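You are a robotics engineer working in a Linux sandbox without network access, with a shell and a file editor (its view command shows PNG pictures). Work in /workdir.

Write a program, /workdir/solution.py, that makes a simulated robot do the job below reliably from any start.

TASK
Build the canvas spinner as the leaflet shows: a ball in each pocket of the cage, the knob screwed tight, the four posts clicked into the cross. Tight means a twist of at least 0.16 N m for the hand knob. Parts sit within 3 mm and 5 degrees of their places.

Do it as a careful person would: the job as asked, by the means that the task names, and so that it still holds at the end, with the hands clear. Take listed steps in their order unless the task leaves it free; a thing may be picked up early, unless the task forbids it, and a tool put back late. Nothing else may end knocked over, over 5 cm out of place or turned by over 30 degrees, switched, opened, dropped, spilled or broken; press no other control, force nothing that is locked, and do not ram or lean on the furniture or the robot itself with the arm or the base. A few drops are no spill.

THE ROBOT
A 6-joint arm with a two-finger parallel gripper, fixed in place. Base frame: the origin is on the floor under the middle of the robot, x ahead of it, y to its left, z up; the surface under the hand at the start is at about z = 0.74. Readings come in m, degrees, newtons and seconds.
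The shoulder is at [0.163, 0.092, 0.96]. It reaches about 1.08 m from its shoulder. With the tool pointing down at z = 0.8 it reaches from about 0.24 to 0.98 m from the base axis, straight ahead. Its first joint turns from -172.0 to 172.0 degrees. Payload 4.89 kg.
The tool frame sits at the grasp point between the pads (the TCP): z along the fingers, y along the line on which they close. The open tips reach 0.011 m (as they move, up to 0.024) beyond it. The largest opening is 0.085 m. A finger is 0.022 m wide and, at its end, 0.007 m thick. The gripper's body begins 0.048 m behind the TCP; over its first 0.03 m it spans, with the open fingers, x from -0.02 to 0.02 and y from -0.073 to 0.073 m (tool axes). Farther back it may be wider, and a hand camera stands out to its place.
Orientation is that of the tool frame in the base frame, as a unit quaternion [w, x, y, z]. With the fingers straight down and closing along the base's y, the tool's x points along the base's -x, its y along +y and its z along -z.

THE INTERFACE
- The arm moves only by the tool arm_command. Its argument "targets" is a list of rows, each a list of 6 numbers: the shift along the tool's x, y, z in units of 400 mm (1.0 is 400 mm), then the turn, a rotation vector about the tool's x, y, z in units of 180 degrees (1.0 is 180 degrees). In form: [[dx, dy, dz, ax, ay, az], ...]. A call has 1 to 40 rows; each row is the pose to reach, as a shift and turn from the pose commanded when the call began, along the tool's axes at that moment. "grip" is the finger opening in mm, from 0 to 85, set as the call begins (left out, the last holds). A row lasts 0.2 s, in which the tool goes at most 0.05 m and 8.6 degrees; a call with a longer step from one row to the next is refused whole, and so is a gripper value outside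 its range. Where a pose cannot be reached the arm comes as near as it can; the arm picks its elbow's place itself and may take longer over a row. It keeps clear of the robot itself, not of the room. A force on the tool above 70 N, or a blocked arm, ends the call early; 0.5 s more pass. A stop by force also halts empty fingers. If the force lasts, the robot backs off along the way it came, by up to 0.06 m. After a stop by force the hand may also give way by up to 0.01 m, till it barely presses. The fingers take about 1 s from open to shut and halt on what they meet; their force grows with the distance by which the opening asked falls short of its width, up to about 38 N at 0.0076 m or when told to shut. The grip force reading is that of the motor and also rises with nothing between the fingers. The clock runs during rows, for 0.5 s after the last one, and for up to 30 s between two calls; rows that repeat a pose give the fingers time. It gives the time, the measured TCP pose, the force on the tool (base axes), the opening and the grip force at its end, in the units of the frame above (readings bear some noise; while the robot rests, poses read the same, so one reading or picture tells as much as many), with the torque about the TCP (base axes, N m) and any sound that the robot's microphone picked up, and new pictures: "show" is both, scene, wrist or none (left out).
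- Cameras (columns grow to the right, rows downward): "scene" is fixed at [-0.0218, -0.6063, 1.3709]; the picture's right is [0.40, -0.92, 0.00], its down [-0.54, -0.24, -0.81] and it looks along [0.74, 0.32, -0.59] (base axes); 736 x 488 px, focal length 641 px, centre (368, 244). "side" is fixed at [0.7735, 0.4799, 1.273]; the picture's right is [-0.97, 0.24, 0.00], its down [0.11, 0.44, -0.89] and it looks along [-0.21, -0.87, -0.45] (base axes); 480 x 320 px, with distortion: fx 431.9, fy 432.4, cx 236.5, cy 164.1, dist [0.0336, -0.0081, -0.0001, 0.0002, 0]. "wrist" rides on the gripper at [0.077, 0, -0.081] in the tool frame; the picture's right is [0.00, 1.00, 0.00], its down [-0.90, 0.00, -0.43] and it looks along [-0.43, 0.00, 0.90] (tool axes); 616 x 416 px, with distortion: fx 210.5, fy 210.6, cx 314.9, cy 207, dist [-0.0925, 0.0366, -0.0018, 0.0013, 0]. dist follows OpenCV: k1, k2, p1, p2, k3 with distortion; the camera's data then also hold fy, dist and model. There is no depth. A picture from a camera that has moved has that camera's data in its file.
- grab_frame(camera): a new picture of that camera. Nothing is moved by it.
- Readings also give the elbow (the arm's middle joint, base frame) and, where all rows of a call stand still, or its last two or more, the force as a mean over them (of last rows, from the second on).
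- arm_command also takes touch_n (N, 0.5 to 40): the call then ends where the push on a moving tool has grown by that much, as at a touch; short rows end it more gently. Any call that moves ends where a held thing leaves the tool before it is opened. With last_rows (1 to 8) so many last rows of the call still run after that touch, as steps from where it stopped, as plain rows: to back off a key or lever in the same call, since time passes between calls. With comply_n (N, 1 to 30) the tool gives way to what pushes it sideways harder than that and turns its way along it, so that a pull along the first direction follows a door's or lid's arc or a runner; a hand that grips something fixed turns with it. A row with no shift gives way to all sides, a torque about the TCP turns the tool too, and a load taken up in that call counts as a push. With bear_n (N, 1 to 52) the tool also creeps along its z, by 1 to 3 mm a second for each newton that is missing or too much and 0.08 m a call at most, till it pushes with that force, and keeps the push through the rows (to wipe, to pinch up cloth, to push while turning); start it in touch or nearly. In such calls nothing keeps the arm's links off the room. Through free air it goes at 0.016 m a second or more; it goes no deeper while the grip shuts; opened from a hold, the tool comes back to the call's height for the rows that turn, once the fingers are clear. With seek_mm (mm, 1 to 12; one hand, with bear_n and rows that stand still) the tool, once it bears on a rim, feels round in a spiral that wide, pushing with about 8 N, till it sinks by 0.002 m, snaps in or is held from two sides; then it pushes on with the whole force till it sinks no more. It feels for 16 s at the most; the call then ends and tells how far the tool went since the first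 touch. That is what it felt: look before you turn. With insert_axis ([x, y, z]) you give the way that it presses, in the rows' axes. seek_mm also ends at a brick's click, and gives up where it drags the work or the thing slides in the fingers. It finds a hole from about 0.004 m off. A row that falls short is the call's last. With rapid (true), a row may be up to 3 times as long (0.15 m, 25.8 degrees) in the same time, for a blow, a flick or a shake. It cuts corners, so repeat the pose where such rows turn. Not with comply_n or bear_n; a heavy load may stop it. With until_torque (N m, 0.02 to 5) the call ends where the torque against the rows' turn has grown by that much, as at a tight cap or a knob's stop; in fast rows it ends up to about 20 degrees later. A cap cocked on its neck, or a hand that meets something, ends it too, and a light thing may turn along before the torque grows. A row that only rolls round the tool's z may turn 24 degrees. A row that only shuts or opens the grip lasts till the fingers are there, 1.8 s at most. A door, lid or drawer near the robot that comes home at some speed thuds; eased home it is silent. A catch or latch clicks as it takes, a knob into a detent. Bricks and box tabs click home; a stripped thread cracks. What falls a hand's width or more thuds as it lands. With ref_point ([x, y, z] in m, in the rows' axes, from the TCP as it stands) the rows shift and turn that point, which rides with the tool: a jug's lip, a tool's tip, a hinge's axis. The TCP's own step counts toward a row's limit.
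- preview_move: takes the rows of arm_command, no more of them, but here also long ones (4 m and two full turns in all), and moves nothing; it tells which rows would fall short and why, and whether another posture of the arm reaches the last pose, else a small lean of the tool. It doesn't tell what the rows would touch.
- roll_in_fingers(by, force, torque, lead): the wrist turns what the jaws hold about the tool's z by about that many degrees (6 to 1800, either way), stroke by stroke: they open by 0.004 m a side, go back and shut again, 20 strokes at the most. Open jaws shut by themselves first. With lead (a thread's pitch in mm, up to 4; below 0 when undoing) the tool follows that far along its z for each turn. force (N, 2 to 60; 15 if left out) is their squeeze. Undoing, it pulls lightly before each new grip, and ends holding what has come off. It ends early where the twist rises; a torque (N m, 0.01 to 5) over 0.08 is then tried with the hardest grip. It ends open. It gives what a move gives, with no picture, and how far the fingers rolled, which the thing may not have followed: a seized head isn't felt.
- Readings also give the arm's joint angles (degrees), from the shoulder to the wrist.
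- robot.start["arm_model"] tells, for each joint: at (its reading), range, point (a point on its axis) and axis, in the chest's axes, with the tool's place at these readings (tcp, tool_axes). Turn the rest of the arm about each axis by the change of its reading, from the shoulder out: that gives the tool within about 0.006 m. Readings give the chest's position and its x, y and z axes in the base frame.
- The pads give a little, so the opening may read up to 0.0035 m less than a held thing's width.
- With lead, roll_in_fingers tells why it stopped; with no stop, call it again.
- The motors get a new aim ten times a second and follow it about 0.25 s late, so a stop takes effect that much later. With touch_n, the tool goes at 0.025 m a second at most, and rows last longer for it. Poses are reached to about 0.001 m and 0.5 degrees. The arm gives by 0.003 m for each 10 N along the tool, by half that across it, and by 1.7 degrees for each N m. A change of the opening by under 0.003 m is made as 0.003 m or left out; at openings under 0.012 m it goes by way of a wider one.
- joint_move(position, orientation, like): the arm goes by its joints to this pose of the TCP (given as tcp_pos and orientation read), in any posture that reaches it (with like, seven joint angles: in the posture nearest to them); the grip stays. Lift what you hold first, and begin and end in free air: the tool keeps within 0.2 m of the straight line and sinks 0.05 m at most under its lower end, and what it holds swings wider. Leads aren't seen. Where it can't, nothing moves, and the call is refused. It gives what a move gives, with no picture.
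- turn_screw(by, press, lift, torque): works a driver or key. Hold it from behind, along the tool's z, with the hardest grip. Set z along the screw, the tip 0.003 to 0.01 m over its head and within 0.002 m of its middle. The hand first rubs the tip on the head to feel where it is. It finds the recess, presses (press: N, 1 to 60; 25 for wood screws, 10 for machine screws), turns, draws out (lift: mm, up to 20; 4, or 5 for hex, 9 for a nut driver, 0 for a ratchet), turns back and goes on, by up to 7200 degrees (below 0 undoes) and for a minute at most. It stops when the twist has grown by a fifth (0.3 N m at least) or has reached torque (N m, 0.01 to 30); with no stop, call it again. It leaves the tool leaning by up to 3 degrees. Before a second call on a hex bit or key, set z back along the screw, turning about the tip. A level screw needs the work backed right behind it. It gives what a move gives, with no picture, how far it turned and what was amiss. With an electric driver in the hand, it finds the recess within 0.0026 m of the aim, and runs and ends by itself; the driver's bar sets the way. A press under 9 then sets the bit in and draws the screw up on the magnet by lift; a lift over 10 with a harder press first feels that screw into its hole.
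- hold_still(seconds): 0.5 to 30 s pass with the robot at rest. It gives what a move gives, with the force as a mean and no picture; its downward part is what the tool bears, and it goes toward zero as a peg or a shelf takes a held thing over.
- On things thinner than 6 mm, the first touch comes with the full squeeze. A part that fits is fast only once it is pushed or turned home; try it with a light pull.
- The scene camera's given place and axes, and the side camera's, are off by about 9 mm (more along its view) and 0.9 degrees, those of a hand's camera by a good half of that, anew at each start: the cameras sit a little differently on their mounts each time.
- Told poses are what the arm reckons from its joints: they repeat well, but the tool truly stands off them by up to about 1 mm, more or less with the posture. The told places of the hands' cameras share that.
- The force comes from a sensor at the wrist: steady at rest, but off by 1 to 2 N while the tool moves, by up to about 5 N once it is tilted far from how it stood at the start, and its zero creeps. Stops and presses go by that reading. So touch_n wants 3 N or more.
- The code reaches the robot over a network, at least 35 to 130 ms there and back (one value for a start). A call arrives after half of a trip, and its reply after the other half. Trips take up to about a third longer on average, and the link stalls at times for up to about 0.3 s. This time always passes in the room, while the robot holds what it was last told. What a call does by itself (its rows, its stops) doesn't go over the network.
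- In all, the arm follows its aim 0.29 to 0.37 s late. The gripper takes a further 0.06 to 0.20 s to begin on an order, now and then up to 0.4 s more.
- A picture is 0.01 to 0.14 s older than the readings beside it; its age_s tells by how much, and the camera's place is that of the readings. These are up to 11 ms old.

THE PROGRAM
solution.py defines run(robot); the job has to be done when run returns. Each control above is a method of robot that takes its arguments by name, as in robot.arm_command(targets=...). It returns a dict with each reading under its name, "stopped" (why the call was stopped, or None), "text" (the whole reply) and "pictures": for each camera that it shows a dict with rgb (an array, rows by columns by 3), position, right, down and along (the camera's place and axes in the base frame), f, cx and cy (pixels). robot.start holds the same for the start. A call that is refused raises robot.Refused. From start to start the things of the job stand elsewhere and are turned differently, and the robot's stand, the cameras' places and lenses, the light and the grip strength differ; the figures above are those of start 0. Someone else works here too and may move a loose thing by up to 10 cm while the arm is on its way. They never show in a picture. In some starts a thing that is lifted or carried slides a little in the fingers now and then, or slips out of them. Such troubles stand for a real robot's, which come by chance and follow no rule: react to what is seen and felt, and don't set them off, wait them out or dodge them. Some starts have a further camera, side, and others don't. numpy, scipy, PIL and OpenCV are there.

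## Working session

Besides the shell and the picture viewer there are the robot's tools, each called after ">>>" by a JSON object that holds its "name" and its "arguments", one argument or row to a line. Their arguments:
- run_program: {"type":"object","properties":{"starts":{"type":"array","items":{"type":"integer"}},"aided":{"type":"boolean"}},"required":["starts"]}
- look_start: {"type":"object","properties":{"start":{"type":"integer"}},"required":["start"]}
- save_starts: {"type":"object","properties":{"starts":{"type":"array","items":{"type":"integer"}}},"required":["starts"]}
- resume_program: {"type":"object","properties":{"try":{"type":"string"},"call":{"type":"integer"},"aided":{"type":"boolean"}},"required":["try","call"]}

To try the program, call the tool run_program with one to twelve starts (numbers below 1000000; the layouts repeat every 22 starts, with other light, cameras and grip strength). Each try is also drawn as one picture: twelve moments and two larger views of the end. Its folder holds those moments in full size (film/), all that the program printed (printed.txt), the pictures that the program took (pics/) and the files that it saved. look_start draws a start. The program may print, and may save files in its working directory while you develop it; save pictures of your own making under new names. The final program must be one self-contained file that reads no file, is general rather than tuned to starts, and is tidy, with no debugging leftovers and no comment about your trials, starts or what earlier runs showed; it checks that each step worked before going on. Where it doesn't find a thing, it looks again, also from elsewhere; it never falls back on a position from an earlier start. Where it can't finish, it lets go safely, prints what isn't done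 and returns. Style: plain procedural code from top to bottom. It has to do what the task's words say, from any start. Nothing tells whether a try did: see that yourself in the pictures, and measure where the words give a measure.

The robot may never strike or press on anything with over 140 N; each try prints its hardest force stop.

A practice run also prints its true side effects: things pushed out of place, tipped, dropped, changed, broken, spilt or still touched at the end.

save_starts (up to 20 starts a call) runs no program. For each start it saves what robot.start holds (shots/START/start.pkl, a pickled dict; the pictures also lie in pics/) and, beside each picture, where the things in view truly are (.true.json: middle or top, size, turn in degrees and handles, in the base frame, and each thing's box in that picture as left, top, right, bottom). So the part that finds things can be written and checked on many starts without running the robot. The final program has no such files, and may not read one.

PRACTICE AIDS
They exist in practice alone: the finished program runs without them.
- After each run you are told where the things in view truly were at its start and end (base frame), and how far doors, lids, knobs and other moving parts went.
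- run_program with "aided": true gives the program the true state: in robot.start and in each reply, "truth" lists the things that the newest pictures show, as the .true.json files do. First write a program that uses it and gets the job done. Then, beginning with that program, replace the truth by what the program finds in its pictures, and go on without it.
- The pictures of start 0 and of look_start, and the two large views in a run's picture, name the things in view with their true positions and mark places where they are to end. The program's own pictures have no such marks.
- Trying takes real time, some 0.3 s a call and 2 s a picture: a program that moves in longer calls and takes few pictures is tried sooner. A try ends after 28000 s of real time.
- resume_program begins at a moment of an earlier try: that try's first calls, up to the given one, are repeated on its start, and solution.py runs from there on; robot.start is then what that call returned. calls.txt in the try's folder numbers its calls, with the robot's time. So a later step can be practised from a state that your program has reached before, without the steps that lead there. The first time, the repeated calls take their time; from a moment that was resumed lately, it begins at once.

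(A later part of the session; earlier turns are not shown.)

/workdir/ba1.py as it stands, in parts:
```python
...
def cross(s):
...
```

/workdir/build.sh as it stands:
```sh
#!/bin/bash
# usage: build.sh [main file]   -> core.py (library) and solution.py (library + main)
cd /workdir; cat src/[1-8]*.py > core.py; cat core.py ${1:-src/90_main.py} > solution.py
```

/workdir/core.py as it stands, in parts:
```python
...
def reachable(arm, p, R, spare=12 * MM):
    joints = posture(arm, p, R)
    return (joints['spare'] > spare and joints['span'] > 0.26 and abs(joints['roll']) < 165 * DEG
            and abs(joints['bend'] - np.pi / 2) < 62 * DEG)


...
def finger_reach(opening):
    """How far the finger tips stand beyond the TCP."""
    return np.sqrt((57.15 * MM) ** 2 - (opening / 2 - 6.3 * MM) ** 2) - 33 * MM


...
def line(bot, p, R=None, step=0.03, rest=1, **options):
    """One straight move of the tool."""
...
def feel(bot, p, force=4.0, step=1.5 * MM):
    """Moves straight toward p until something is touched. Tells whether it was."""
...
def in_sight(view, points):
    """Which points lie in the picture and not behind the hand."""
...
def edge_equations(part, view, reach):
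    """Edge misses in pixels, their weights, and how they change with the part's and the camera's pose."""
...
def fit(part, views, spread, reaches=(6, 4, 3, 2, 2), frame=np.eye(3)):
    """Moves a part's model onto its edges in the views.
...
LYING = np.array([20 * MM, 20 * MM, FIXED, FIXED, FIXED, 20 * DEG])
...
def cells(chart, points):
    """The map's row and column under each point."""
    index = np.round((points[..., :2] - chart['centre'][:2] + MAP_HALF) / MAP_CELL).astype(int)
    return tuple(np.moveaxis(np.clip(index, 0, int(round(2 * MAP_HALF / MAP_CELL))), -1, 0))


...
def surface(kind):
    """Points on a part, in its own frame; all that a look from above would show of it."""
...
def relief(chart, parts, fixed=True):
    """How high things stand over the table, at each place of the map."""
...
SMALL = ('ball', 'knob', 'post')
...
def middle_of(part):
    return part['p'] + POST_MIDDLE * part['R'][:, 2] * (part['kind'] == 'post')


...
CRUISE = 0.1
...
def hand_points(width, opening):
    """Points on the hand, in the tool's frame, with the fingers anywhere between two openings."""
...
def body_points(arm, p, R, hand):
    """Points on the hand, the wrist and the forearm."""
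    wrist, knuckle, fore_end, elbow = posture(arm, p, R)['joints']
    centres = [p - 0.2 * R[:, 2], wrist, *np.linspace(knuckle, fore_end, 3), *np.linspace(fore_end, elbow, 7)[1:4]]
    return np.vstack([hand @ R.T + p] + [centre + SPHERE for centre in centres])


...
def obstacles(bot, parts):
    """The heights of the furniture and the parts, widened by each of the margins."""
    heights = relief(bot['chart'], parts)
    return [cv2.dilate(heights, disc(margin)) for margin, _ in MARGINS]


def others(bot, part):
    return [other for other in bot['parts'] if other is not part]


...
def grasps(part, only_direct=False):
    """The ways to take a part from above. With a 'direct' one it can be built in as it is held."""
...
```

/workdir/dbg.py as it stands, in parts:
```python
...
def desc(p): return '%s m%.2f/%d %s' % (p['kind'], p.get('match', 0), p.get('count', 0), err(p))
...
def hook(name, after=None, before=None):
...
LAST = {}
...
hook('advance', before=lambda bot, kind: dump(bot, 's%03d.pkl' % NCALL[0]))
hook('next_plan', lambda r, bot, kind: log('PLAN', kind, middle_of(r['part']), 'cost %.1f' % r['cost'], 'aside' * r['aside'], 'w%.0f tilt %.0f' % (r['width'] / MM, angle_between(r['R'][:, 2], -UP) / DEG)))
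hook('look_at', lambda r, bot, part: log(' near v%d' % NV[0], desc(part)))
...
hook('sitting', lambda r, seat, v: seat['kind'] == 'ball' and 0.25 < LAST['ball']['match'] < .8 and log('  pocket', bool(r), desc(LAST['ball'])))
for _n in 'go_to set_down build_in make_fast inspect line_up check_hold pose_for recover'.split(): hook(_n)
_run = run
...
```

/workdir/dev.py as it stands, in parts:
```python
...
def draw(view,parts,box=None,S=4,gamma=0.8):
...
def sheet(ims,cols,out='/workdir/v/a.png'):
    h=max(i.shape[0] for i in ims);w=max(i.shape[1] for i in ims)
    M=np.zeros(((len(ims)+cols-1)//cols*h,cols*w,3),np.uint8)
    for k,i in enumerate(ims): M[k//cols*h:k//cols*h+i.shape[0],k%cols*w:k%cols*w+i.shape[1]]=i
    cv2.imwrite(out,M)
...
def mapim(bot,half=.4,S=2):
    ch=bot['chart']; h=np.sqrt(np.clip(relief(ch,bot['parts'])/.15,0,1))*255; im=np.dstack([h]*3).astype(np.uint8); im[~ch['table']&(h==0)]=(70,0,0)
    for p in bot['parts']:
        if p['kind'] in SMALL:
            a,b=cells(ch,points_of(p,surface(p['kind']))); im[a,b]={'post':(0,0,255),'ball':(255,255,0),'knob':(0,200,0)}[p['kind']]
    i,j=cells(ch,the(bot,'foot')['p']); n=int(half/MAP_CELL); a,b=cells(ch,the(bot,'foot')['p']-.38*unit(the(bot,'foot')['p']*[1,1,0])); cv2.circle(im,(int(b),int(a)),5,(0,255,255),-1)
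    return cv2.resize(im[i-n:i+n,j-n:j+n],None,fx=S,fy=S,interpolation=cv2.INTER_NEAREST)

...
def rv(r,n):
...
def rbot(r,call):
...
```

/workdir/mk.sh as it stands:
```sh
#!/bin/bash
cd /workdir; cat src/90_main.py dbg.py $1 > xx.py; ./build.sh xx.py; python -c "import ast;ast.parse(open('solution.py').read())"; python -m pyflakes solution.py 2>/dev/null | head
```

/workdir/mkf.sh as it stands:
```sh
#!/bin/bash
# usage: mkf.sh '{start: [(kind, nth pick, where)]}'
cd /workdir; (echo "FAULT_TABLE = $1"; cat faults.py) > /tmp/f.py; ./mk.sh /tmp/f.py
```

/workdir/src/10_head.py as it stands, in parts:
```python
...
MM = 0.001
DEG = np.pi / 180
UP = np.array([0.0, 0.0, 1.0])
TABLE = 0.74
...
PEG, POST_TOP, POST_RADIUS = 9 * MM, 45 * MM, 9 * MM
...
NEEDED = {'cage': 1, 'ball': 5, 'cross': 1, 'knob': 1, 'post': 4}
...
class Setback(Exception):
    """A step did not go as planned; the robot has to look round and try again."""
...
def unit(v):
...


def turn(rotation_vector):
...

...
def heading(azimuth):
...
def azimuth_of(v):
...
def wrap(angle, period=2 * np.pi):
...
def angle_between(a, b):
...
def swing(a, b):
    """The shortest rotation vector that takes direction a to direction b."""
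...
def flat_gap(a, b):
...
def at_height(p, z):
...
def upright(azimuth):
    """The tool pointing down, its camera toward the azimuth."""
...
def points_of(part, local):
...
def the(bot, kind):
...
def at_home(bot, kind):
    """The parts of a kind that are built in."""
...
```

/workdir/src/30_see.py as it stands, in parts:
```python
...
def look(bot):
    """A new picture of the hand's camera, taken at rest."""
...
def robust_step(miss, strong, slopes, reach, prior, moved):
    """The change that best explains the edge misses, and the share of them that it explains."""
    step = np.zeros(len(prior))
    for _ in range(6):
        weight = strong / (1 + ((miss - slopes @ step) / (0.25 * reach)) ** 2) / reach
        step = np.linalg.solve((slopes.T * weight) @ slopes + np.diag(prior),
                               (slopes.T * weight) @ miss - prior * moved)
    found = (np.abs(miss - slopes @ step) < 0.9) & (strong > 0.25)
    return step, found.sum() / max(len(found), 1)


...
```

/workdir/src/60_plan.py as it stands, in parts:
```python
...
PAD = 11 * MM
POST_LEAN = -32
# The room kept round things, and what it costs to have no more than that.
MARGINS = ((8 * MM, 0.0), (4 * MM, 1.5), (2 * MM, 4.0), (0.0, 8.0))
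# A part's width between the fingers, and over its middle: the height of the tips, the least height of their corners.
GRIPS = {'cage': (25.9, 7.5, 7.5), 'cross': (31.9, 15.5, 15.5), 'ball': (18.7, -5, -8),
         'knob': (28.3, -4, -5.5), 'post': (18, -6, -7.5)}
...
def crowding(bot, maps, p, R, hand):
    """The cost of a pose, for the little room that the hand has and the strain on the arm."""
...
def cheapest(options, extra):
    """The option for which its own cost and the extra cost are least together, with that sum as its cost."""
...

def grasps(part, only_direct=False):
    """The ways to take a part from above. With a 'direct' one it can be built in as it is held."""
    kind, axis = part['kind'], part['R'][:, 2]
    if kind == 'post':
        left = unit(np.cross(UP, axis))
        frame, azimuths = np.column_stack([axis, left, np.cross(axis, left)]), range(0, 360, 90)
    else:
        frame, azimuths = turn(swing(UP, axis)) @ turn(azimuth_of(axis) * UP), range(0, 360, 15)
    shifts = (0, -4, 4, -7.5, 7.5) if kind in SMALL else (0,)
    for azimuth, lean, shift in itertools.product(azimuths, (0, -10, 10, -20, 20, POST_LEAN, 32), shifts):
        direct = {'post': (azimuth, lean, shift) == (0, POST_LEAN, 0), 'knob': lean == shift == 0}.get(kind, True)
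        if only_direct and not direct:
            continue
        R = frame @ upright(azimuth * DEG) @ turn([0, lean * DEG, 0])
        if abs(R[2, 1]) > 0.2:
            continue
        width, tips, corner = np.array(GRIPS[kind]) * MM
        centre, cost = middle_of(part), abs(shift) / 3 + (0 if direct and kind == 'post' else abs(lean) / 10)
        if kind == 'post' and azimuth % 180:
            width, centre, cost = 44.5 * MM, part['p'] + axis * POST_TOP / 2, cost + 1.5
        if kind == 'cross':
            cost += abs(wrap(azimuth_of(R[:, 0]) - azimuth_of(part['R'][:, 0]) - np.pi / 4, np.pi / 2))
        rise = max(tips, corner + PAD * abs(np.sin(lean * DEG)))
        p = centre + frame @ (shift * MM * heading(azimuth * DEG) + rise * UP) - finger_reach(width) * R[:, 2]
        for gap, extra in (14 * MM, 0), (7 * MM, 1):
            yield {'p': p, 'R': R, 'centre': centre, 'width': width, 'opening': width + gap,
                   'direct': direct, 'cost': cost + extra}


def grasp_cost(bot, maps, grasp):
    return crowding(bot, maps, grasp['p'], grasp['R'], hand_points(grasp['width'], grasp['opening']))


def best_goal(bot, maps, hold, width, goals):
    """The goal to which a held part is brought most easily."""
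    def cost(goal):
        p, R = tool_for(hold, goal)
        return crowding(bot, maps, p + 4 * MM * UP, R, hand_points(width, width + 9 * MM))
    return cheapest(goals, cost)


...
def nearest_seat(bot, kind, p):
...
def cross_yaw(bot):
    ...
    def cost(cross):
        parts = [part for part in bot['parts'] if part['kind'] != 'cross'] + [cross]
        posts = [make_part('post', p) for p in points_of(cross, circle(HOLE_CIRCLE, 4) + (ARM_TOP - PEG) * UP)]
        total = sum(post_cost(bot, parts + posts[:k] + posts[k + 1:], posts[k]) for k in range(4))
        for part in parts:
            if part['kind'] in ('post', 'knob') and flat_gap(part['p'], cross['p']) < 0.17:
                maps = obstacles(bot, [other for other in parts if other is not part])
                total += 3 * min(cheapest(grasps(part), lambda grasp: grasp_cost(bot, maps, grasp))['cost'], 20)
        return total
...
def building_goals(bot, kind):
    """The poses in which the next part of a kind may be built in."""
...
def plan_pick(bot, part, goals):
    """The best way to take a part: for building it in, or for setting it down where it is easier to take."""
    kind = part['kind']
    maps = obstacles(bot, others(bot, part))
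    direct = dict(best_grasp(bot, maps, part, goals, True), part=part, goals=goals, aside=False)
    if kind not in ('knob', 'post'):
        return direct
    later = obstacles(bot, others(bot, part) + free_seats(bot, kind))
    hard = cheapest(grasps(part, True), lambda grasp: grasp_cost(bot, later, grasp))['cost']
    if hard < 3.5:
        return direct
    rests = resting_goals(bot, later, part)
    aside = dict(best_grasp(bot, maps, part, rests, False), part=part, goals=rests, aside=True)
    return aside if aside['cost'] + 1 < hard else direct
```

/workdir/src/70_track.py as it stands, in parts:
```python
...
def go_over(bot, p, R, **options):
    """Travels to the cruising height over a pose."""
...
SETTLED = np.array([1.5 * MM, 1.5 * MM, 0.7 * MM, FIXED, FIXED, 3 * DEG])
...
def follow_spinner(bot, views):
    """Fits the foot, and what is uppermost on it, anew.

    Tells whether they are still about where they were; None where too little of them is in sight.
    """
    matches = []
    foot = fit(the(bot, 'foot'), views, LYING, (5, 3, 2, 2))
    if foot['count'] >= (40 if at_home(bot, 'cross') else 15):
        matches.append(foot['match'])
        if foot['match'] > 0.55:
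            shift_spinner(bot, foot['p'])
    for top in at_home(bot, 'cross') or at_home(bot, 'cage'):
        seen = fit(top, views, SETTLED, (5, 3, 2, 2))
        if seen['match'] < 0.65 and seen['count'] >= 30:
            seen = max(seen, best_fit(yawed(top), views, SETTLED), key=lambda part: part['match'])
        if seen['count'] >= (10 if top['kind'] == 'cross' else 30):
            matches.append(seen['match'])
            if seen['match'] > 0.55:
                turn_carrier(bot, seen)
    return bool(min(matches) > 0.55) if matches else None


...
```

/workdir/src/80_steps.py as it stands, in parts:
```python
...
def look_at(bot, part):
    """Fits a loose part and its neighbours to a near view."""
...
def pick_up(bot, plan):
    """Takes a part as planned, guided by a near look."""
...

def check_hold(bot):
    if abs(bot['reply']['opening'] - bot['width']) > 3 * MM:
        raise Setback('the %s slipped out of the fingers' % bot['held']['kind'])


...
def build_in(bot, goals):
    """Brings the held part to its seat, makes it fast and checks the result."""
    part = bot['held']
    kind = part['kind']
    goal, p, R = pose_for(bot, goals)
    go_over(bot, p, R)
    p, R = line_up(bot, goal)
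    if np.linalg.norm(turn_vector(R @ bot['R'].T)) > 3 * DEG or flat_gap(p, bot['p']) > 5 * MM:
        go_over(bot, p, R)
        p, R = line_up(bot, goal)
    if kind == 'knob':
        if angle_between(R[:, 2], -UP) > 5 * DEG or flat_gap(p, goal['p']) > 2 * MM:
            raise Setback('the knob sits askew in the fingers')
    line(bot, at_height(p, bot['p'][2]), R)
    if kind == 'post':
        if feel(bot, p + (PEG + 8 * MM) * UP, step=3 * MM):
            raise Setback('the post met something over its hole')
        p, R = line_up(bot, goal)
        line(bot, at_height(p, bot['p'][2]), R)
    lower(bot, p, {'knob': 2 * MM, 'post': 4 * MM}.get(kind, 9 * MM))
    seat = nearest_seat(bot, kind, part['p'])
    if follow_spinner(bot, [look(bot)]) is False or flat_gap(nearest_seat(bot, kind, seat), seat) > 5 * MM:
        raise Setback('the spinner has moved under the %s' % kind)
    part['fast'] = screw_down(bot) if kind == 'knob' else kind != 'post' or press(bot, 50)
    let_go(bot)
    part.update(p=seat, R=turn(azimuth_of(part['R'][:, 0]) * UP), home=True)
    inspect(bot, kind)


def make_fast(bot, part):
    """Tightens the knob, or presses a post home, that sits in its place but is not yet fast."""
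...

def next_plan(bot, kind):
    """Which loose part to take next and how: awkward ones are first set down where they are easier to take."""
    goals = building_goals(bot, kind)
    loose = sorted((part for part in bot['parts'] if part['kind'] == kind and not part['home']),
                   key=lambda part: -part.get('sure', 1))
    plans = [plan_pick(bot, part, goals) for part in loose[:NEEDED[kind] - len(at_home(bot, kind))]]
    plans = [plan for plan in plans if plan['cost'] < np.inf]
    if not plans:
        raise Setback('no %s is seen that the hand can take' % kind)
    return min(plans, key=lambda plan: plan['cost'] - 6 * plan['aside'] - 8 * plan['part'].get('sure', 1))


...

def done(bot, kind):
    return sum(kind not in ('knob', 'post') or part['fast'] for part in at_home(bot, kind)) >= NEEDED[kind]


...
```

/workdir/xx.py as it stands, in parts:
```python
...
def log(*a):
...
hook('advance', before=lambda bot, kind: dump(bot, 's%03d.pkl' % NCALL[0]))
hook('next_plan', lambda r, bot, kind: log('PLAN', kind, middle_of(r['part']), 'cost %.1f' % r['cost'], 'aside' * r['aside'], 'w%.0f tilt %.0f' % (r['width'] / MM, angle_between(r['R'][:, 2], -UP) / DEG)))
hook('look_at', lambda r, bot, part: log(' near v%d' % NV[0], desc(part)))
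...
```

```bash
cd /workdir && for s in 225 236 237 239 240 242; do grep -B1 "moved under" runs/017_start$s/log.txt | grep spinner.v | cut -c18-150 | head -3; done; echo; grep -A1 -h "lowered" runs/017_start*/log.txt | grep "spinner v" | grep -v False | awk '{print $6,$8,$(NF>14?15:1)}' | wc -l; echo; tail -22 runs/017_start238/log.txt | cut -c1-230 | grep -v "seats\|spinner" | head -5; tail -22 runs/017_start241/log.txt | cut -c1-230| grep -v "seats\|spinner" | head -5; grep stock runs/017_start2{38,41}/log.txt | cut -c1-220 | awk 'NR%9==1'
```

```text
 spinner v30 False foot m0.48/99 e[ 0.3 -0.2  0. ] t0 cage m0.86/93 e[ 0.3 -0.1  1.4] t0
 spinner v47 False foot m0.53/101 e[ 0.2 -0.2  0. ] t0 cage m0.85/80 e[ 0.3 -0.3  1.3] t0
 spinner v59 False foot m0.47/100 e[ 0.3 -0.1  0. ] t0 cage m0.85/80 e[ 0.3 -0.1  1.3] t0
 spinner v30 False foot m0.52/101 e[0.2 0.1 0. ] t0 cage m0.85/94 e[-0.   0.9  1. ] t0
 spinner v42 False foot m0.53/97 e[0.4 0.5 0. ] t0 cage m0.77/91 e[-0.  1.  1.] t0
 spinner v54 False foot m0.52/97 e[0.2 0.4 0. ] t0 cage m0.83/92 e[-0.2  0.9  1. ] t0
 spinner v35 False foot m0.36/100 e[-0.1 -0.2  0. ] t0 cage m0.86/79 e[-0.1  0.6  1.4] t0
 spinner v57 False foot m0.49/94 e[0.1 0.2 0. ] t0 cage m0.88/56 e[-0.1  0.9  1.4] t0
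 spinner v69 False foot m0.41/93 e[0.2 0.3 0. ] t0 cage m0.89/55 e[-0.1  0.9  1.4] t0
 spinner v30 False foot m0.54/98 e[-1.  -0.3  0. ] t0 cage m0.77/93 e[-0.3 -0.4  1.2] t0
 spinner v47 False foot m0.49/97 e[-1.3 -0.6  0. ] t0 cage m0.86/81 e[-0.6 -0.6  1.2] t0
 spinner v59 False foot m0.52/99 e[-1.1 -0.3  0. ] t0 cage m0.87/79 e[-0.4 -0.3  1.2] t0
 spinner v25 False foot m0.38/91 e[0.1 0.8 0. ] t0 cage m0.80/100 e[-0.2  0.4  1.1] t0
 spinner v37 False foot m0.49/89 e[0.1 0.9 0. ] t0 cage m0.72/102 e[-0.1  0.5  0.9] t0
 spinner v49 False foot m0.37/90 e[0.2 0.6 0. ] t0 cage m0.75/103 e[-0.1  0.3  1.2] t0
 spinner v45 False foot m0.53/103 e[ 0.7 -0.1  0. ] t0 cage m0.87/60 e[-0.1 -0.9  1.3] t0

79

 319  854.9 1686 SETBACK in next_plan no post is seen that the hand can take view 90 [0.2595, 0.7446, 0.9801] 0.0853
 328  887.1 1734 stock v94 foH0.94 caH0.91 baH0.00 baH0.00 baH0.00 baH0.00 baH0.00 crH0.89 knH0.00 poH0.00 poH0.00 poH0.00 bo0.89 po0.71 foot [0.062  0.6868 0.74  ]
 328  887.1 1734 SETBACK in next_plan no post is seen that the hand can take view 94 [0.1444, 0.8443, 0.9798] 0.0853
 337  917.6 1776 stock v98 foH0.94 caH0.91 baH0.00 baH0.00 baH0.00 baH0.00 baH0.00 crH0.89 knH0.00 po0.71 poH0.00 poH0.00 poH0.00 bo0.96 foot [0.0626 0.6868 0.74  ]
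 337  917.6 1776 SETBACK in next_plan no post is seen that the hand can take view 98 [-0.2197, 0.756, 0.9795] 0.0853
 185  426.9  700 SETBACK in next_plan no knob is seen that the hand can take view 63 [0.2542, 0.8166, 0.9803] 0.0848
 194  455.9  742 stock v67 foH0.94 caH0.92 baH0.00 baH0.00 baH0.00 baH0.00 baH0.00 crH0.85 bo0.88 kn0.91 po0.83 po0.79 po0.78 po0.78 foot [0.0606 0.7579 0.74  ]
 194  455.9  743 SETBACK in next_plan no knob is seen that the hand can take view 67 [0.1408, 0.8451, 0.9802] 0.0848
 203  483.2  781 stock v71 foH0.94 caH0.92 baH0.00 baH0.00 baH0.00 baH0.00 baH0.00 crH0.85 kn0.91 po0.78 bo0.88 po0.85 po0.81 po0.70 foot [0.0609 0.7574 0.74  ]
 203  483.2  781 SETBACK in next_plan no knob is seen that the hand can take view 71 [-0.2194, 0.8201, 0.9801] 0.0848
runs/017_start238/log.txt:  32   62.9   98 stock v16 foH0.94 bo0.87 ca0.91 cr0.89 ba0.98 ba0.98 ba0.98 ba0.98 ba0.97 kn0.93 po0.82 po0.79 po0.79 po0.63 foot [0.0622 0.6873 0.74  ]
runs/017_start241/log.txt:  32   67.4  106 stock v16 foH0.94 bo0.85 ca0.89 cr0.93 ba0.98 ba0.98 ba0.98 ba0.98 ba0.98 kn0.91 po0.82 po0.82 po0.79 po0.79 ba0.57 ba0.49 foot [0.0606 0.7582 0.74  ]
```

```bash
cd /workdir && ./build.sh && cat > /tmp/a.py <<'E'
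import sys; sys.path.insert(0,'/workdir')
from dev import *
ims=[]
v,P=rv('017_start240',25); ims.append(draw(v,[p for p in P if p['kind']=='foot'],None,1))
v,P=rv('017_start237',35); ims.append(draw(v,[p for p in P if p['kind']=='foot'],None,1))
for r,k,ns in (('017_start238','post',range(87,95)),('017_start241','knob',range(60,68))):
  best=[]
  for n in ns:
    v,P=rv(r,n); t=[p for p in P if p['kind']==k and not p['home']][0]
    if in_sight(v,t['p']): best.append((np.linalg.norm(v['eye']-t['p']),n))
  v,P=rv(r,min(best)[1]); t=[p for p in P if p['kind']==k and not p['home']]
  print(t[0]['p'],t[0]['R'][:,2],[ (x['centre'],x['tilt']) for x in v['truth'] if k in x['name'] and flat_gap(x['centre'],t[0]['p'])<.05])
  ims.append(draw(v,t+[p for p in P if p['kind']=='board'],104,4))
sheet(ims,2)
E
python /tmp/a.py
```

```text
[0.3016 0.8159 0.749 ] [ 0.3325 -0.9431  0.    ] [([0.308, 0.795, 0.749], 90)]
[0.2713 0.894  0.754 ] [0.4457 0.4454 0.7765] [([0.272, 0.894, 0.755], 40)]
```

View /workdir/v/a.png

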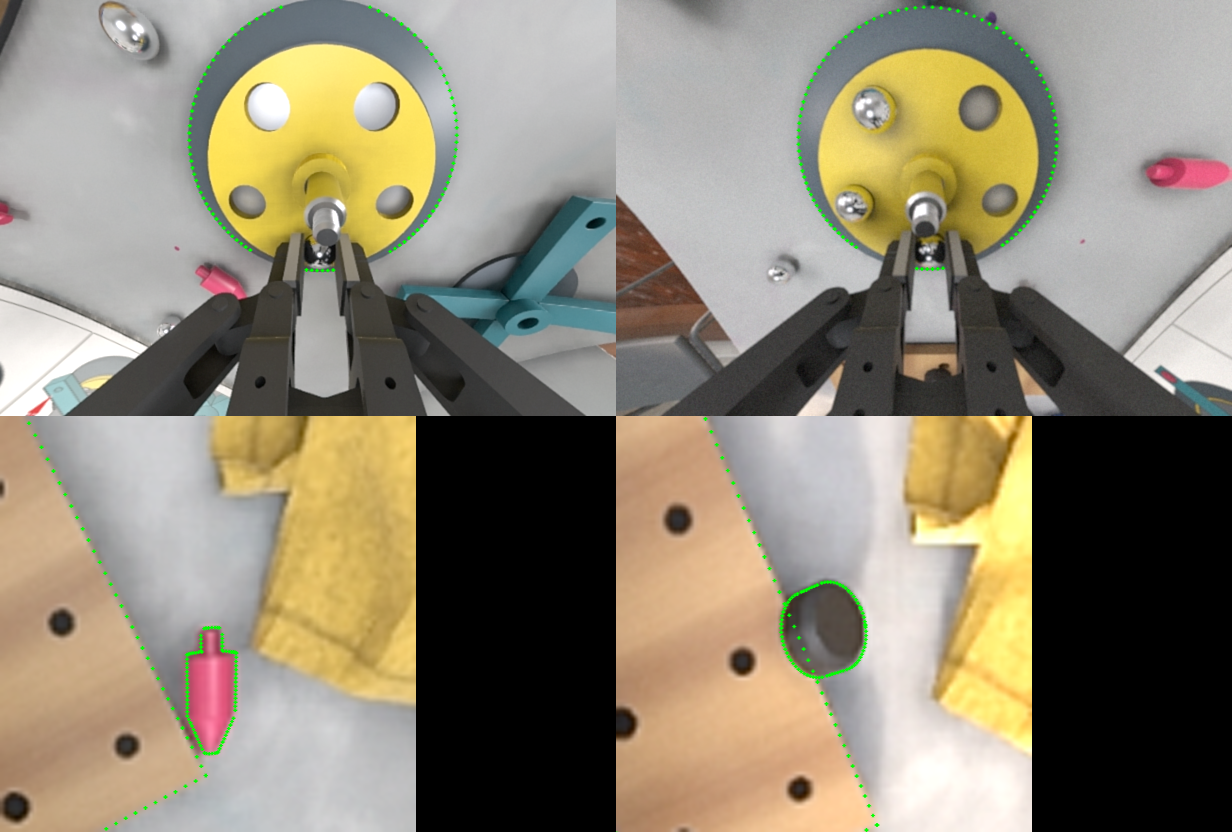

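```bash
cd /workdir && cat > /tmp/a.py <<'E'
import sys; sys.path.insert(0,'/workdir')
from dev import *
import collections
ims=[]
for r,k in (('017_start238','post'),('017_start241','knob')):
  b=rbot(r,999); part=[p for p in b['parts'] if p['kind']==k and not p['home']][0]
  maps=obstacles(b,others(b,part)); C=collections.Counter()
  for g in grasps(part):
    ok=reachable(b['arm'],g['p'],g['R']),reachable(b['arm'],g['p']+CRUISE*UP,g['R'])
    pts=body_points(b['arm'],g['p'],g['R'],hand_points(g['width'],g['opening']))
    pen=(maps[-1][cells(b['chart'],pts)]+MM-(pts[:,2]-TABLE))
    C[ok,pen.max()<0]+=1
    if all(ok) and pen.max()<(.003 if k=='knob' else .008): print(k,'pen %.1f'%(pen.max()*1000),(pts[pen.argmax()]-middle_of(part))*1000,'tilt %.0f'%(angle_between(g['R'][:,2],-UP)/DEG),g['R'][:,2],g['opening'],g['cost']) if C[ok,pen.max()<0]%8==1 else 0
  print(C)
  ims.append(mapim(b,.4,1).repeat(1,0))
  i,j=cells(b['chart'],part['p']); h=relief(b['chart'],b['parts'])[i-50:i+50,j-50:j+50]; ims.append(cv2.resize(np.dstack([np.clip(h/.04*255,0,255).astype(np.uint8)]*3),None,fx=4,fy=4,interpolation=0))
sheet(ims,4)
for r,n in ('017_start240',25),('017_start237',35):
  v,P=rv(r,n); f=fit(the({'parts':P},'foot'),[v],LYING,(5,3,2,2)); m,s,bp,_=edge_equations(f,v,3); print(m[::3].round(1),np.median(np.linalg.norm(bp[:,:3],axis=1)))
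E
python /tmp/a.py
```

```text
post pen 7.5 [  6.1956 -28.031   -2.4837] tilt 20 [-0.3227 -0.1134 -0.9397] 0.058499999999999996 3.5
post pen 7.9 [11.5084 24.9763 -3.9292] tilt 20 [-0.3227 -0.1134 -0.9397] 0.058499999999999996 6.0
post pen 7.5 [  6.1956 -28.031   -2.4837] tilt 20 [-0.3227 -0.1134 -0.9397] 0.058499999999999996 3.5
Counter({((np.True_, np.True_), np.False_): 220, ((np.False_, np.False_), np.False_): 52, ((np.True_, np.False_), np.False_): 8})
Counter({((np.False_, np.False_), np.False_): 294, ((np.False_, np.False_), np.True_): 126})
[-0.3 -0.1 -0.2  0.1  0.   0.3  0.5  0.4  0.8  0.8  1.1  1.1  1.1  1.4  1.4  1.6  1.6  1.8  1.6  1.5  1.5  1.5  1.3  1.6  1.9  1.8  1.5  0.8  0.2  0.3 -0.1] 2019.6162304576785
[ 1.1  1.5  1.6  1.7  1.6  1.4  1.2  1.5  1.3  1.1  1.   0.7  1.   0.4  0.4 -0.4 -0.4  3.   2.3  0.2 -0.3 -0.4  0.  -0.   0.1  0.7  0.5  0.4  0.6  0.8  0.8  1.   1.2  1.4] 2029.8086657187987
```

View /workdir/v/a.png

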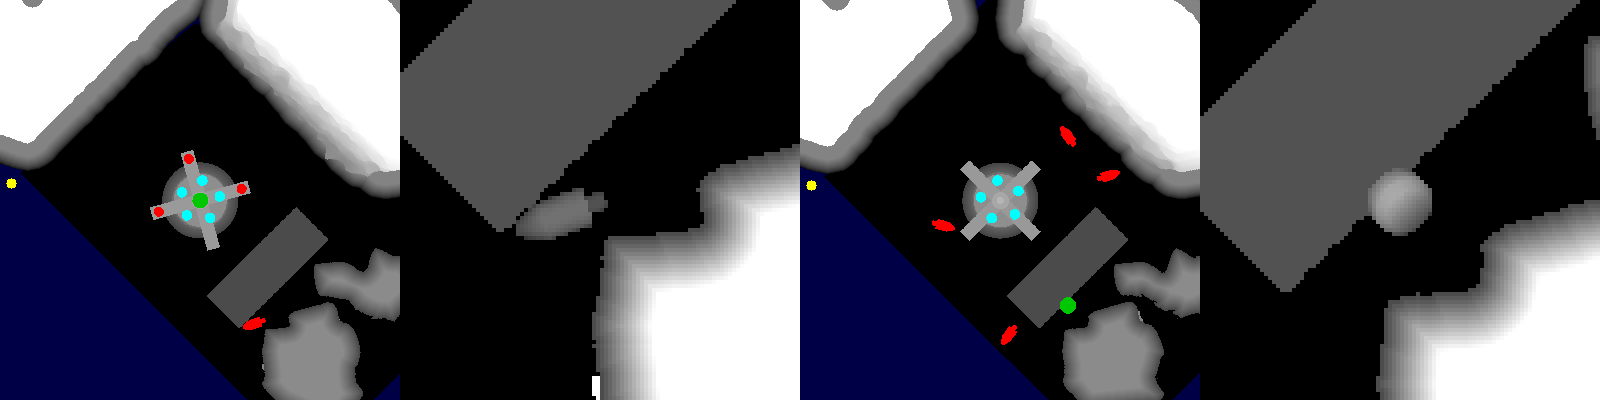

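```bash
cd /workdir && cat > ed.py <<'E'
def sub(f,a,b):
    s=open('/workdir/src/'+f).read(); assert s.count(a)==1,(f,a,s.count(a)); open('/workdir/src/'+f,'w').write(s.replace(a,b))
E
python - <<'E'
from ed import sub
sub('30_see.py',"slopes @ step) < 0.9)","slopes @ step) < 0.45 * reach)")
sub('70_track.py','''    """Fits the foot, and what is uppermost on it, anew.

    Tells whether they are still about where they were; None where too little of them is in sight.
    """
''','''    """Fits the foot, and what is uppermost on it, anew. Tells whether they are still about where they were."""
''')
sub('70_track.py',"    return bool(min(matches) > 0.55) if matches else None\n",'''    return min(matches, default=0) > 0.55


def spinner_gone(bot, view):
    """Whether a view from close by shows that the spinner has left its place."""
    mark = (at_home(bot, 'cross') or at_home(bot, 'foot'))[0]
    seen = fit(mark, [view], SETTLED, (6, 5, 5))
    return seen['count'] >= 20 and (seen['match'] < 0.5 or flat_gap(seen['p'], mark['p']) > 4 * MM)
''')
sub('80_steps.py','''    seat = nearest_seat(bot, kind, part['p'])
    if follow_spinner(bot, [look(bot)]) is False or flat_gap(nearest_seat(bot, kind, seat), seat) > 5 * MM:
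        raise Setback('the spinner has moved under the %s' % kind)
''','''    if spinner_gone(bot, look(bot)):
        raise Setback('the spinner has moved away under the %s' % kind)
    seat = nearest_seat(bot, kind, part['p'])
''')
sub('60_plan.py','''    shifts = (0, -4, 4, -7.5, 7.5) if kind in SMALL else (0,)
    for azimuth, lean, shift in itertools.product(azimuths, (0, -10, 10, -20, 20, POST_LEAN, 32), shifts):
        direct = {'post': (azimuth, lean, shift) == (0, POST_LEAN, 0), 'knob': lean == shift == 0}.get(kind, True)
        if only_direct and not direct:
            continue
''','''    for azimuth, lean, shift in itertools.product(azimuths, LEANS, SHIFTS if kind in SMALL else (0,)):
        direct = {'post': (azimuth, lean, shift) == (0, POST_LEAN, 0), 'knob': lean == shift == 0}.get(kind, True)
        if (only_direct and not direct) or (abs(shift) > 8 and (kind != 'post' or azimuth % 180 or abs(lean) > 20)):
            continue
''')
sub('60_plan.py','''        p = centre + frame @ (shift * MM * heading(azimuth * DEG) + rise * UP) - finger_reach(width) * R[:, 2]
        for gap, extra in (14 * MM, 0), (7 * MM, 1):
            yield {'p': p, 'R': R, 'centre': centre, 'width': width, 'opening': width + gap,
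                   'direct': direct, 'cost': cost + extra}
''','''        to_tips = frame @ (shift * MM * heading(azimuth * DEG) + rise * UP)
        if kind in SMALL and to_tips @ R[:, 2] < 1.5 * MM - PAD * (kind == 'post' and width < 0.02) * abs(R[:, 2] @ axis):
            continue
        for gap, extra in (14 * MM, 0), (7 * MM, 1):
            yield {'p': centre + to_tips - finger_reach(width) * R[:, 2], 'R': R, 'centre': centre,
                   'width': width, 'opening': width + gap, 'cost': cost + extra}
''')
sub('60_plan.py',"POST_LEAN = -32\n","POST_LEAN = -32\n# How the fingers may stand to a part: leaning (degrees), and shifted along their width (mm).\nLEANS = (0, -10, 10, -20, 20, -32, 32, -45, 45, -58, 58)\nSHIFTS = (0, -4, 4, -7.5, 7.5, -12, 12, -16, 16)\n")
E
grep -n "'direct'" src/*.py; ./build.sh; cat > /tmp/a.py <<'E'
import sys; sys.path.insert(0,'/workdir')
from dev import *
import re,time
for r,k in (('017_start238','post'),('017_start241','knob')):
  b=rbot(r,999); part=[p for p in b['parts'] if p['kind']==k and not p['home']][0]
  t=time.time(); pl=plan_pick(b,part,building_goals(b,k)); print(k,pl['cost'],pl['aside'],pl.get('opening'),pl.get('R',np.eye(3))[:,2],time.time()-t)
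  if pl['cost']<np.inf: print((pl['p']+finger_reach(pl['width'])*pl['R'][:,2]-middle_of(part))@part['R']*1000)
rng=np.random.default_rng(0); T={};F={}
for d in sorted(glob.glob('/workdir/runs/017_*')):
  L=open(d+'/log.txt').read().split('\n')
  for a,l in zip(L,L[1:]):
    if 'lowered' in a and 'spinner v' in l:
      n=int(re.search(r' v(\d+)',l).group(1)); v,P=rv(d[14:],n); bot={'parts':P}
      held=[p for p in v['in the way'] if not p['home']][0]['kind']
      mark=(at_home(bot,'cross') or at_home(bot,'foot'))[0]
      s=fit(mark,[v],SETTLED,(6,5,5)); T.setdefault(held,[]).append((s['match'],s['count'],flat_gap(s['p'],mark['p'])*1000))
      for _ in range(2):
        sh=heading(rng.uniform(0,6.3))*rng.uniform(.015,.1); v2=dict(v,eye=v['eye']+sh,tool=(v['tool'][0]+sh,v['tool'][1]))
        s=fit(mark,[v2],SETTLED,(6,5,5)); F.setdefault(held,[]).append((s['match'],s['count'],flat_gap(s['p'],mark['p'])*1000))
for k in T:
  a=np.array(T[k]); f=np.array(F[k]); print(k,len(a),'true min',a.min(0),'max',a.max(0),'| false match',np.percentile(f[:,0],[50,90,100]))
E
python /tmp/a.py
```

```text
src/60_plan.py:89:    """The ways to take a part from above. With a 'direct' one it can be built in as it is held."""
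post inf False None [0. 0. 1.] 0.46146202087402344
knob 13.403457264289788 True 0.042300000000000004 [ 0.0744  0.0741 -0.9945] 0.6143252849578857
[5.3189 5.2877 2.2782]
cage 8 true min [ 0.9    70.      0.1405] max [ 1.     78.      0.3916] | false match [0.1638 0.3306 0.5769]
ball 66 true min [ 0.7692 48.      0.025 ] max [  1.     102.       0.4907] | false match [0.1902 0.3778 0.7   ]
cross 7 true min [ 0.9592 49.      0.1132] max [ 1.     55.      0.4696] | false match [0.1701 0.3398 0.475 ]
knob 6 true min [ 0.9531 64.      0.0699] max [  0.9848 100.       0.7973] | false match [0.027  0.2086 0.2373]
post 23 true min [ 0.9111 45.      0.0968] max [ 1.     96.      1.0832] | false match [0.0825 0.18   0.3125]
```

```bash
cd /workdir && python - <<'E'
from ed import sub
s=open('src/60_plan.py').read()
a=s.index('def grasps('); b=s.index('def grasp_cost(')
s=s[:a]+'''def grasps(part, only_direct=False):
    """The ways to take a part from above. With a direct one it can be built in as it is held."""
    kind, axis = part['kind'], part['R'][:, 2]
    if kind == 'post':
        left = unit(np.cross(UP, axis))
        frame, azimuths = np.column_stack([axis, left, np.cross(axis, left)]), range(0, 360, 90)
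    else:
        frame, azimuths = turn(swing(UP, axis)) @ turn(azimuth_of(axis) * UP), range(0, 360, 15)
    for azimuth, lean in itertools.product(azimuths, LEANS):
        R = frame @ upright(azimuth * DEG) @ turn([0, lean * DEG, 0])
        if abs(R[2, 1]) > 0.2:
            continue
        width, tips, corner = np.array(GRIPS[kind]) * MM
        centre, touched, cost = middle_of(part), np.zeros((1, 3)), abs(lean) / 10
        if kind == 'post' and azimuth % 180:
            width, centre, cost = 44.5 * MM, part['p'] + axis * POST_TOP / 2, cost + 1.5
        elif kind == 'post':
            touched, cost = np.outer([-7 * MM, 0, 7 * MM], axis), cost * ((azimuth, lean) != (0, POST_LEAN))
        elif kind == 'cross':
            cost += abs(wrap(azimuth_of(R[:, 0]) - azimuth_of(part['R'][:, 0]) - np.pi / 4, np.pi / 2))
        rise = max(tips, corner + PAD * abs(np.sin(lean * DEG)))
        for shift in SHIFTS if kind in SMALL else (0,):
            direct = {'post': (azimuth, lean, shift) == (0, POST_LEAN, 0), 'knob': lean == shift == 0}.get(kind, True)
            to_tips = frame @ (shift * MM * heading(azimuth * DEG) + rise * UP)
            across, _, depth = ((to_tips - touched) @ R).T
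            on_pads = kind not in SMALL or ((np.abs(across) < PAD - 1.5 * MM) & (depth > 1.5 * MM)).any()
            if on_pads and (direct or not only_direct):
                for gap, extra in (14 * MM, 0), (7 * MM, 1):
                    yield {'p': centre + to_tips - finger_reach(width) * R[:, 2], 'R': R, 'centre': centre,
                           'width': width, 'opening': width + gap, 'cost': cost + abs(shift) / 3 + extra}


'''+s[b:]
s=s.replace('''def best_goal(bot, maps, hold''','''def easiest_grasp(bot, maps, part, only_direct=False):
    """The cost of the easiest way to take a part."""
    return cheapest(grasps(part, only_direct), lambda grasp: grasp_cost(bot, maps, grasp))['cost']


def best_goal(bot, maps, hold''')
s=s.replace("min(cheapest(grasps(part), lambda grasp: grasp_cost(bot, maps, grasp))['cost'], 20)","min(easiest_grasp(bot, maps, part), 20)")
s=s.replace("hard = cheapest(grasps(part, True), lambda grasp: grasp_cost(bot, later, grasp))['cost']","hard = easiest_grasp(bot, later, part, True)")
s+='''

def plan_draw(bot, part):
    """The best way to draw a hemmed-in part out under the shut finger tips. A round one rolls half as far as they go."""
    kind = part['kind']
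    maps = obstacles(bot, others(bot, part))
    under = maps[-1][cells(bot['chart'], points_of(part, surface(kind)))]
    over = at_height(middle_of(part), points_of(part, surface(kind))[:, 2].max() + finger_reach(0.0))
    azimuths = azimuth_of(part['R'][:, 2]) + np.arange(90, 450, 180 if kind == 'post' else 45) * DEG
    options = []
    for azimuth, length in itertools.product(azimuths, (6 * MM, 12 * MM, 18 * MM)):
        way = length * heading(azimuth)
        moved = dict(part, p=part['p'] + way)
        ahead = maps[-1][cells(bot['chart'], points_of(moved, surface(kind)))]
        if ahead.mean() <= under.mean() + 0.3 * MM and bot['chart']['table'][cells(bot['chart'], over + 3 * way)]:
            start, end = (over, over + way) if kind == 'knob' else (over - way / 2, over + 1.5 * way)
            cost = min(easiest_grasp(bot, maps, moved), 30) + 1000 * ahead.mean()
            options += [{'start': start, 'end': end, 'R': upright(azimuth + flip), 'way': way, 'cost': cost}
                        for flip in (0, np.pi)]
    return cheapest(options, lambda option: max(crowding(bot, maps, option[place], option['R'], hand_points(0, 0))
                                                for place in ('start', 'end')))
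'''
open('src/60_plan.py','w').write(s)
sub('70_track.py',"(seen['match'] < 0.5 or","(seen['match'] < 0.55 or")
sub('80_steps.py','''def check_hold(bot):''','''def draw_out(bot, part):
    """Draws a small part that the fingers can't get round to a place where they can."""
    plan = plan_draw(bot, part)
    if plan['cost'] == np.inf:
        raise Setback('there is no room to take the %s' % part['kind'])
    go_over(bot, plan['start'], plan['R'], grip=30)
    before = part['p']
    look_at(bot, part)
    start, end = (plan[place] + part['p'] - before for place in ('start', 'end'))
    go_over(bot, start, plan['R'], grip=0)
    if not feel(bot, start - 2 * MM * UP, step=2 * MM) or bot['p'][2] > start[2] + 4 * MM:
        raise Setback('the finger tips did not come down on the %s' % part['kind'])
    line(bot, bot['p'] - 1.2 * MM * UP)
    line(bot, at_height(end, bot['p'][2]), step=2 * MM, rest=3)
    line(bot, bot['p'] + 5 * MM * UP, step=MM)
    rise(bot)
    part['p'] = part['p'] + plan['way']


def check_hold(bot):''')
s=open('src/80_steps.py').read()
a=s.index('def next_plan('); b=s.index('def done(')
s=s[:a]+'''def fetch(bot, kind):
    """Takes the next loose part and builds it in; an awkward one is first brought to where it is easier to take."""
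    loose = sorted((part for part in bot['parts'] if part['kind'] == kind and not part['home']),
                   key=lambda part: -part.get('sure', 1))[:NEEDED[kind] - len(at_home(bot, kind))]
    if not loose:
        raise Setback('no loose %s is seen' % kind)
    goals = building_goals(bot, kind)
    plan = min((plan_pick(bot, part, goals) for part in loose),
               key=lambda plan: plan['cost'] - 6 * plan['aside'] - 8 * plan['part'].get('sure', 1))
    if plan['cost'] < np.inf:
        pick_up(bot, plan)
    elif kind in SMALL:
        draw_out(bot, plan['part'])
    else:
        raise Setback('there is no room to take the %s' % kind)
    if bot['held']:
        (set_down if plan['aside'] else build_in)(bot, plan['goals'])


def advance(bot, kind):
    """Does the next thing that is needed for a kind of part."""
    slack = [part for part in at_home(bot, kind) if kind in ('knob', 'post') and not part['fast']]
    if bot['held']:
        build_in(bot, building_goals(bot, kind))
    elif slack:
        make_fast(bot, slack[0])
    else:
        fetch(bot, kind)


'''+s[b:]
open('src/80_steps.py','w').write(s)
d=open('dbg.py').read()
d=d.replace("""hook('next_plan', lambda r, bot, kind: log('PLAN', kind, middle_of(r['part']),""","""hook('draw_out', lambda r, bot, part: log('  ! drawn', desc(part), bot['reply']['wrist_force']))
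hook('spinner_gone', lambda r, bot, v: (r or LAST[(at_home(bot, 'cross') or at_home(bot, 'foot'))[0]['kind']]['match'] < .7) and log('  ! seated', r, desc(LAST[(at_home(bot, 'cross') or at_home(bot, 'foot'))[0]['kind']])))
hook('pick_up', before=lambda bot, r: log('PLAN', r['part']['kind'], middle_of(r['part']),""").replace("pose_for recover'","pose_for recover fetch'")
open('dbg.py','w').write(d)
E
./build.sh; cat > /tmp/a.py <<'E'
import sys; sys.path.insert(0,'/workdir')
from dev import *
import re,time
for r,k in (('017_start238','post'),('017_start241','knob')):
  b=rbot(r,999); part=[p for p in b['parts'] if p['kind']==k and not p['home']][0]
  t=time.time(); pl=plan_pick(b,part,building_goals(b,k)); print(k,pl['cost'],pl['aside'],pl.get('opening'),pl.get('R',np.eye(3))[:,2],time.time()-t)
  if pl['cost']<np.inf: print((pl['p']+finger_reach(pl['width'])*pl['R'][:,2]-middle_of(part))@part['R']*1000)
  t=time.time(); print(plan_draw(b,part),time.time()-t)
  maps=obstacles(b,others(b,part)); R=[]
  for g in grasps(part):
    if reachable(b['arm'],g['p'],g['R']):
      pts=body_points(b['arm'],g['p'],g['R'],hand_points(g['width'],g['opening']))
      pen=(maps[-1][cells(b['chart'],pts)]+MM-(pts[:,2]-TABLE)); R.append(((pen>0).sum(),g['cost'],g['width'],(pts[pen>0]-middle_of(part)).mean(0)@part['R']*1000))
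  for x in sorted(R,key=lambda x:x[0])[:4]: print(x)
E
python /tmp/a.py 2>&1 | grep -v Warn
```

```text
  pen=(maps[-1][cells(b['chart'],pts)]+MM-(pts[:,2]-TABLE)); R.append(((pen>0).sum(),g['cost'],g['width'],(pts[pen>0]-middle_of(part)).mean(0)@part['R']*1000))
  ret = um.true_divide(
post inf False None [0. 0. 1.] 0.5695598125457764
{'start': array([0.3023, 0.7949, 0.7817]), 'end': array([0.3249, 0.8028, 0.7817]), 'R': array([[ 0.9435,  0.3315, -0.    ],
       [ 0.3315, -0.9435, -0.    ],
       [ 0.    ,  0.    , -1.    ]]), 'way': array([0.0113, 0.004 , 0.    ]), 'cost': np.float64(14.421245967688396)} 0.514162540435791
(np.int64(3), 8.7, 0.0445, array([ 2.8312, -4.8631, 13.6667]))
(np.int64(3), 9.7, 0.0445, array([ 2.8312, -4.8631, 13.75  ]))
(np.int64(3), 8.7, 0.0445, array([ 2.8312, -4.8631, 13.6667]))
(np.int64(3), 9.7, 0.0445, array([ 2.8312, -4.8631, 13.75  ]))
knob 13.403457264289788 True 0.042300000000000004 [ 0.0744  0.0741 -0.9945] 0.6417081356048584
[5.3189 5.2877 2.2782]
{'cost': inf} 0.7909252643585205
(np.int64(0), 7.0, np.float64(0.028300000000000002), array([nan, nan, nan]))
(np.int64(0), 8.0, np.float64(0.028300000000000002), array([nan, nan, nan]))
(np.int64(0), 8.3, np.float64(0.028300000000000002), array([nan, nan, nan]))
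(np.int64(0), 9.3, np.float64(0.028300000000000002), array([nan, nan, nan]))
```

```bash
cd /workdir && cat x5.py | head -30; grep -m1 -B3 SETBACK runs/017_start238/log.txt | cut -c1-150; grep -m1 -B3 SETBACK runs/017_start241/log.txt | cut -c1-150; ls runs/017_start238/s*.pkl | tail -11 | head -3;  ls runs/017_start241/s*.pkl | tail -11 | head -3; head -3 runs/017_start238/calls.txt | cut -c1-200
```

```text
import pickle
def run(robot):
    st=pickle.load(open('/workdir/shots/4/start.pkl','rb'))
    bot={'robot':robot,'arm':arm_sizes(st),'sounds':[],'held':None,'parts':[]}; note_reply(bot,robot.start)
    def rep(tag):
        r=line(bot,bot['p'],rest=2,show='wrist'); y={t['name']:t.get('yaw') for t in r['truth']}
        print(tag,'Mz',r['moment'][2],'az %.1f'%(azimuth_of(tool_pose(r)[1][:,0])/DEG),y.get('hand knob'),y.get('spinner foot'),y.get('spinner cross'),r.get('heard') or '',[s for s in bot['sounds'] if s])
    rep('open'); set_grip(bot,0); rep('shut')
    for k in range(14):
        line(bot,bot['p'],turn(-UP*1.5*DEG)@bot['R']); rep(k)
 287  774.7 1554  pressed True steps 7
 292  782.4 1566  spinner v78 True foot m0.97/86 e[0.4 0.1 0. ] t0 cross m0.87/82 e[ 0.1 -0.2  0. ] t0
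 292  782.4 1566  seats post 3 e[-0.  -0.1  0.5] t0
 292  782.4 1566 SETBACK in next_plan no post is seen that the hand can take view 78 [0.0269, 0.7071, 0.9102] 0.0267
 153  346.4  568  spinner v50 True foot m0.86/51 e[-0.8  0.3  0. ] t0 cage m0.00/0 e[-1.3  0.8  0.7] t0
 158  353.3  578  spinner v51 True foot m0.93/85 e[-1.3 -0.1  0. ] t0 cross m0.88/130 e[-1.9 -0.1 -0.4] t0
 158  353.3  578  seats cross 1 e[-1.9 -0.1 -0.5] t0
 158  353.3  578 SETBACK in next_plan no knob is seen that the hand can take view 51 [0.0585, 0.7975, 0.9101] 0.0416
runs/017_start238/s233.pkl
runs/017_start238/s262.pkl
runs/017_start238/s292.pkl
runs/017_start241/s122.pkl
runs/017_start241/s140.pkl
runs/017_start241/s158.pkl
1 3.1 s arm_command
2 4.0 s arm_command
3 5.3 s arm_command
```

```bash
cd /workdir && ./mkf.sh "{241:[('post',1,'noclick'),('post',2,'noclick')], 240:[('ball',1,'lift'),('knob',1,'loose'),('post',2,'carry')], 243:[('cage',1,'carry'),('post',1,'over'),('post',4,'over')], 244:[('cross',1,'carry'),('ball',3,'over')], 245:[('knob',1,'carry'),('cage',1,'over')], 246:[('cross',1,'over'),('knob',1,'over')], 247:[('ball',2,'carry'),('post',3,'near')]}"; awk 'length>120{print FILENAME": "FNR}' src/*.py
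```

```text
src/60_plan.py: 251
```

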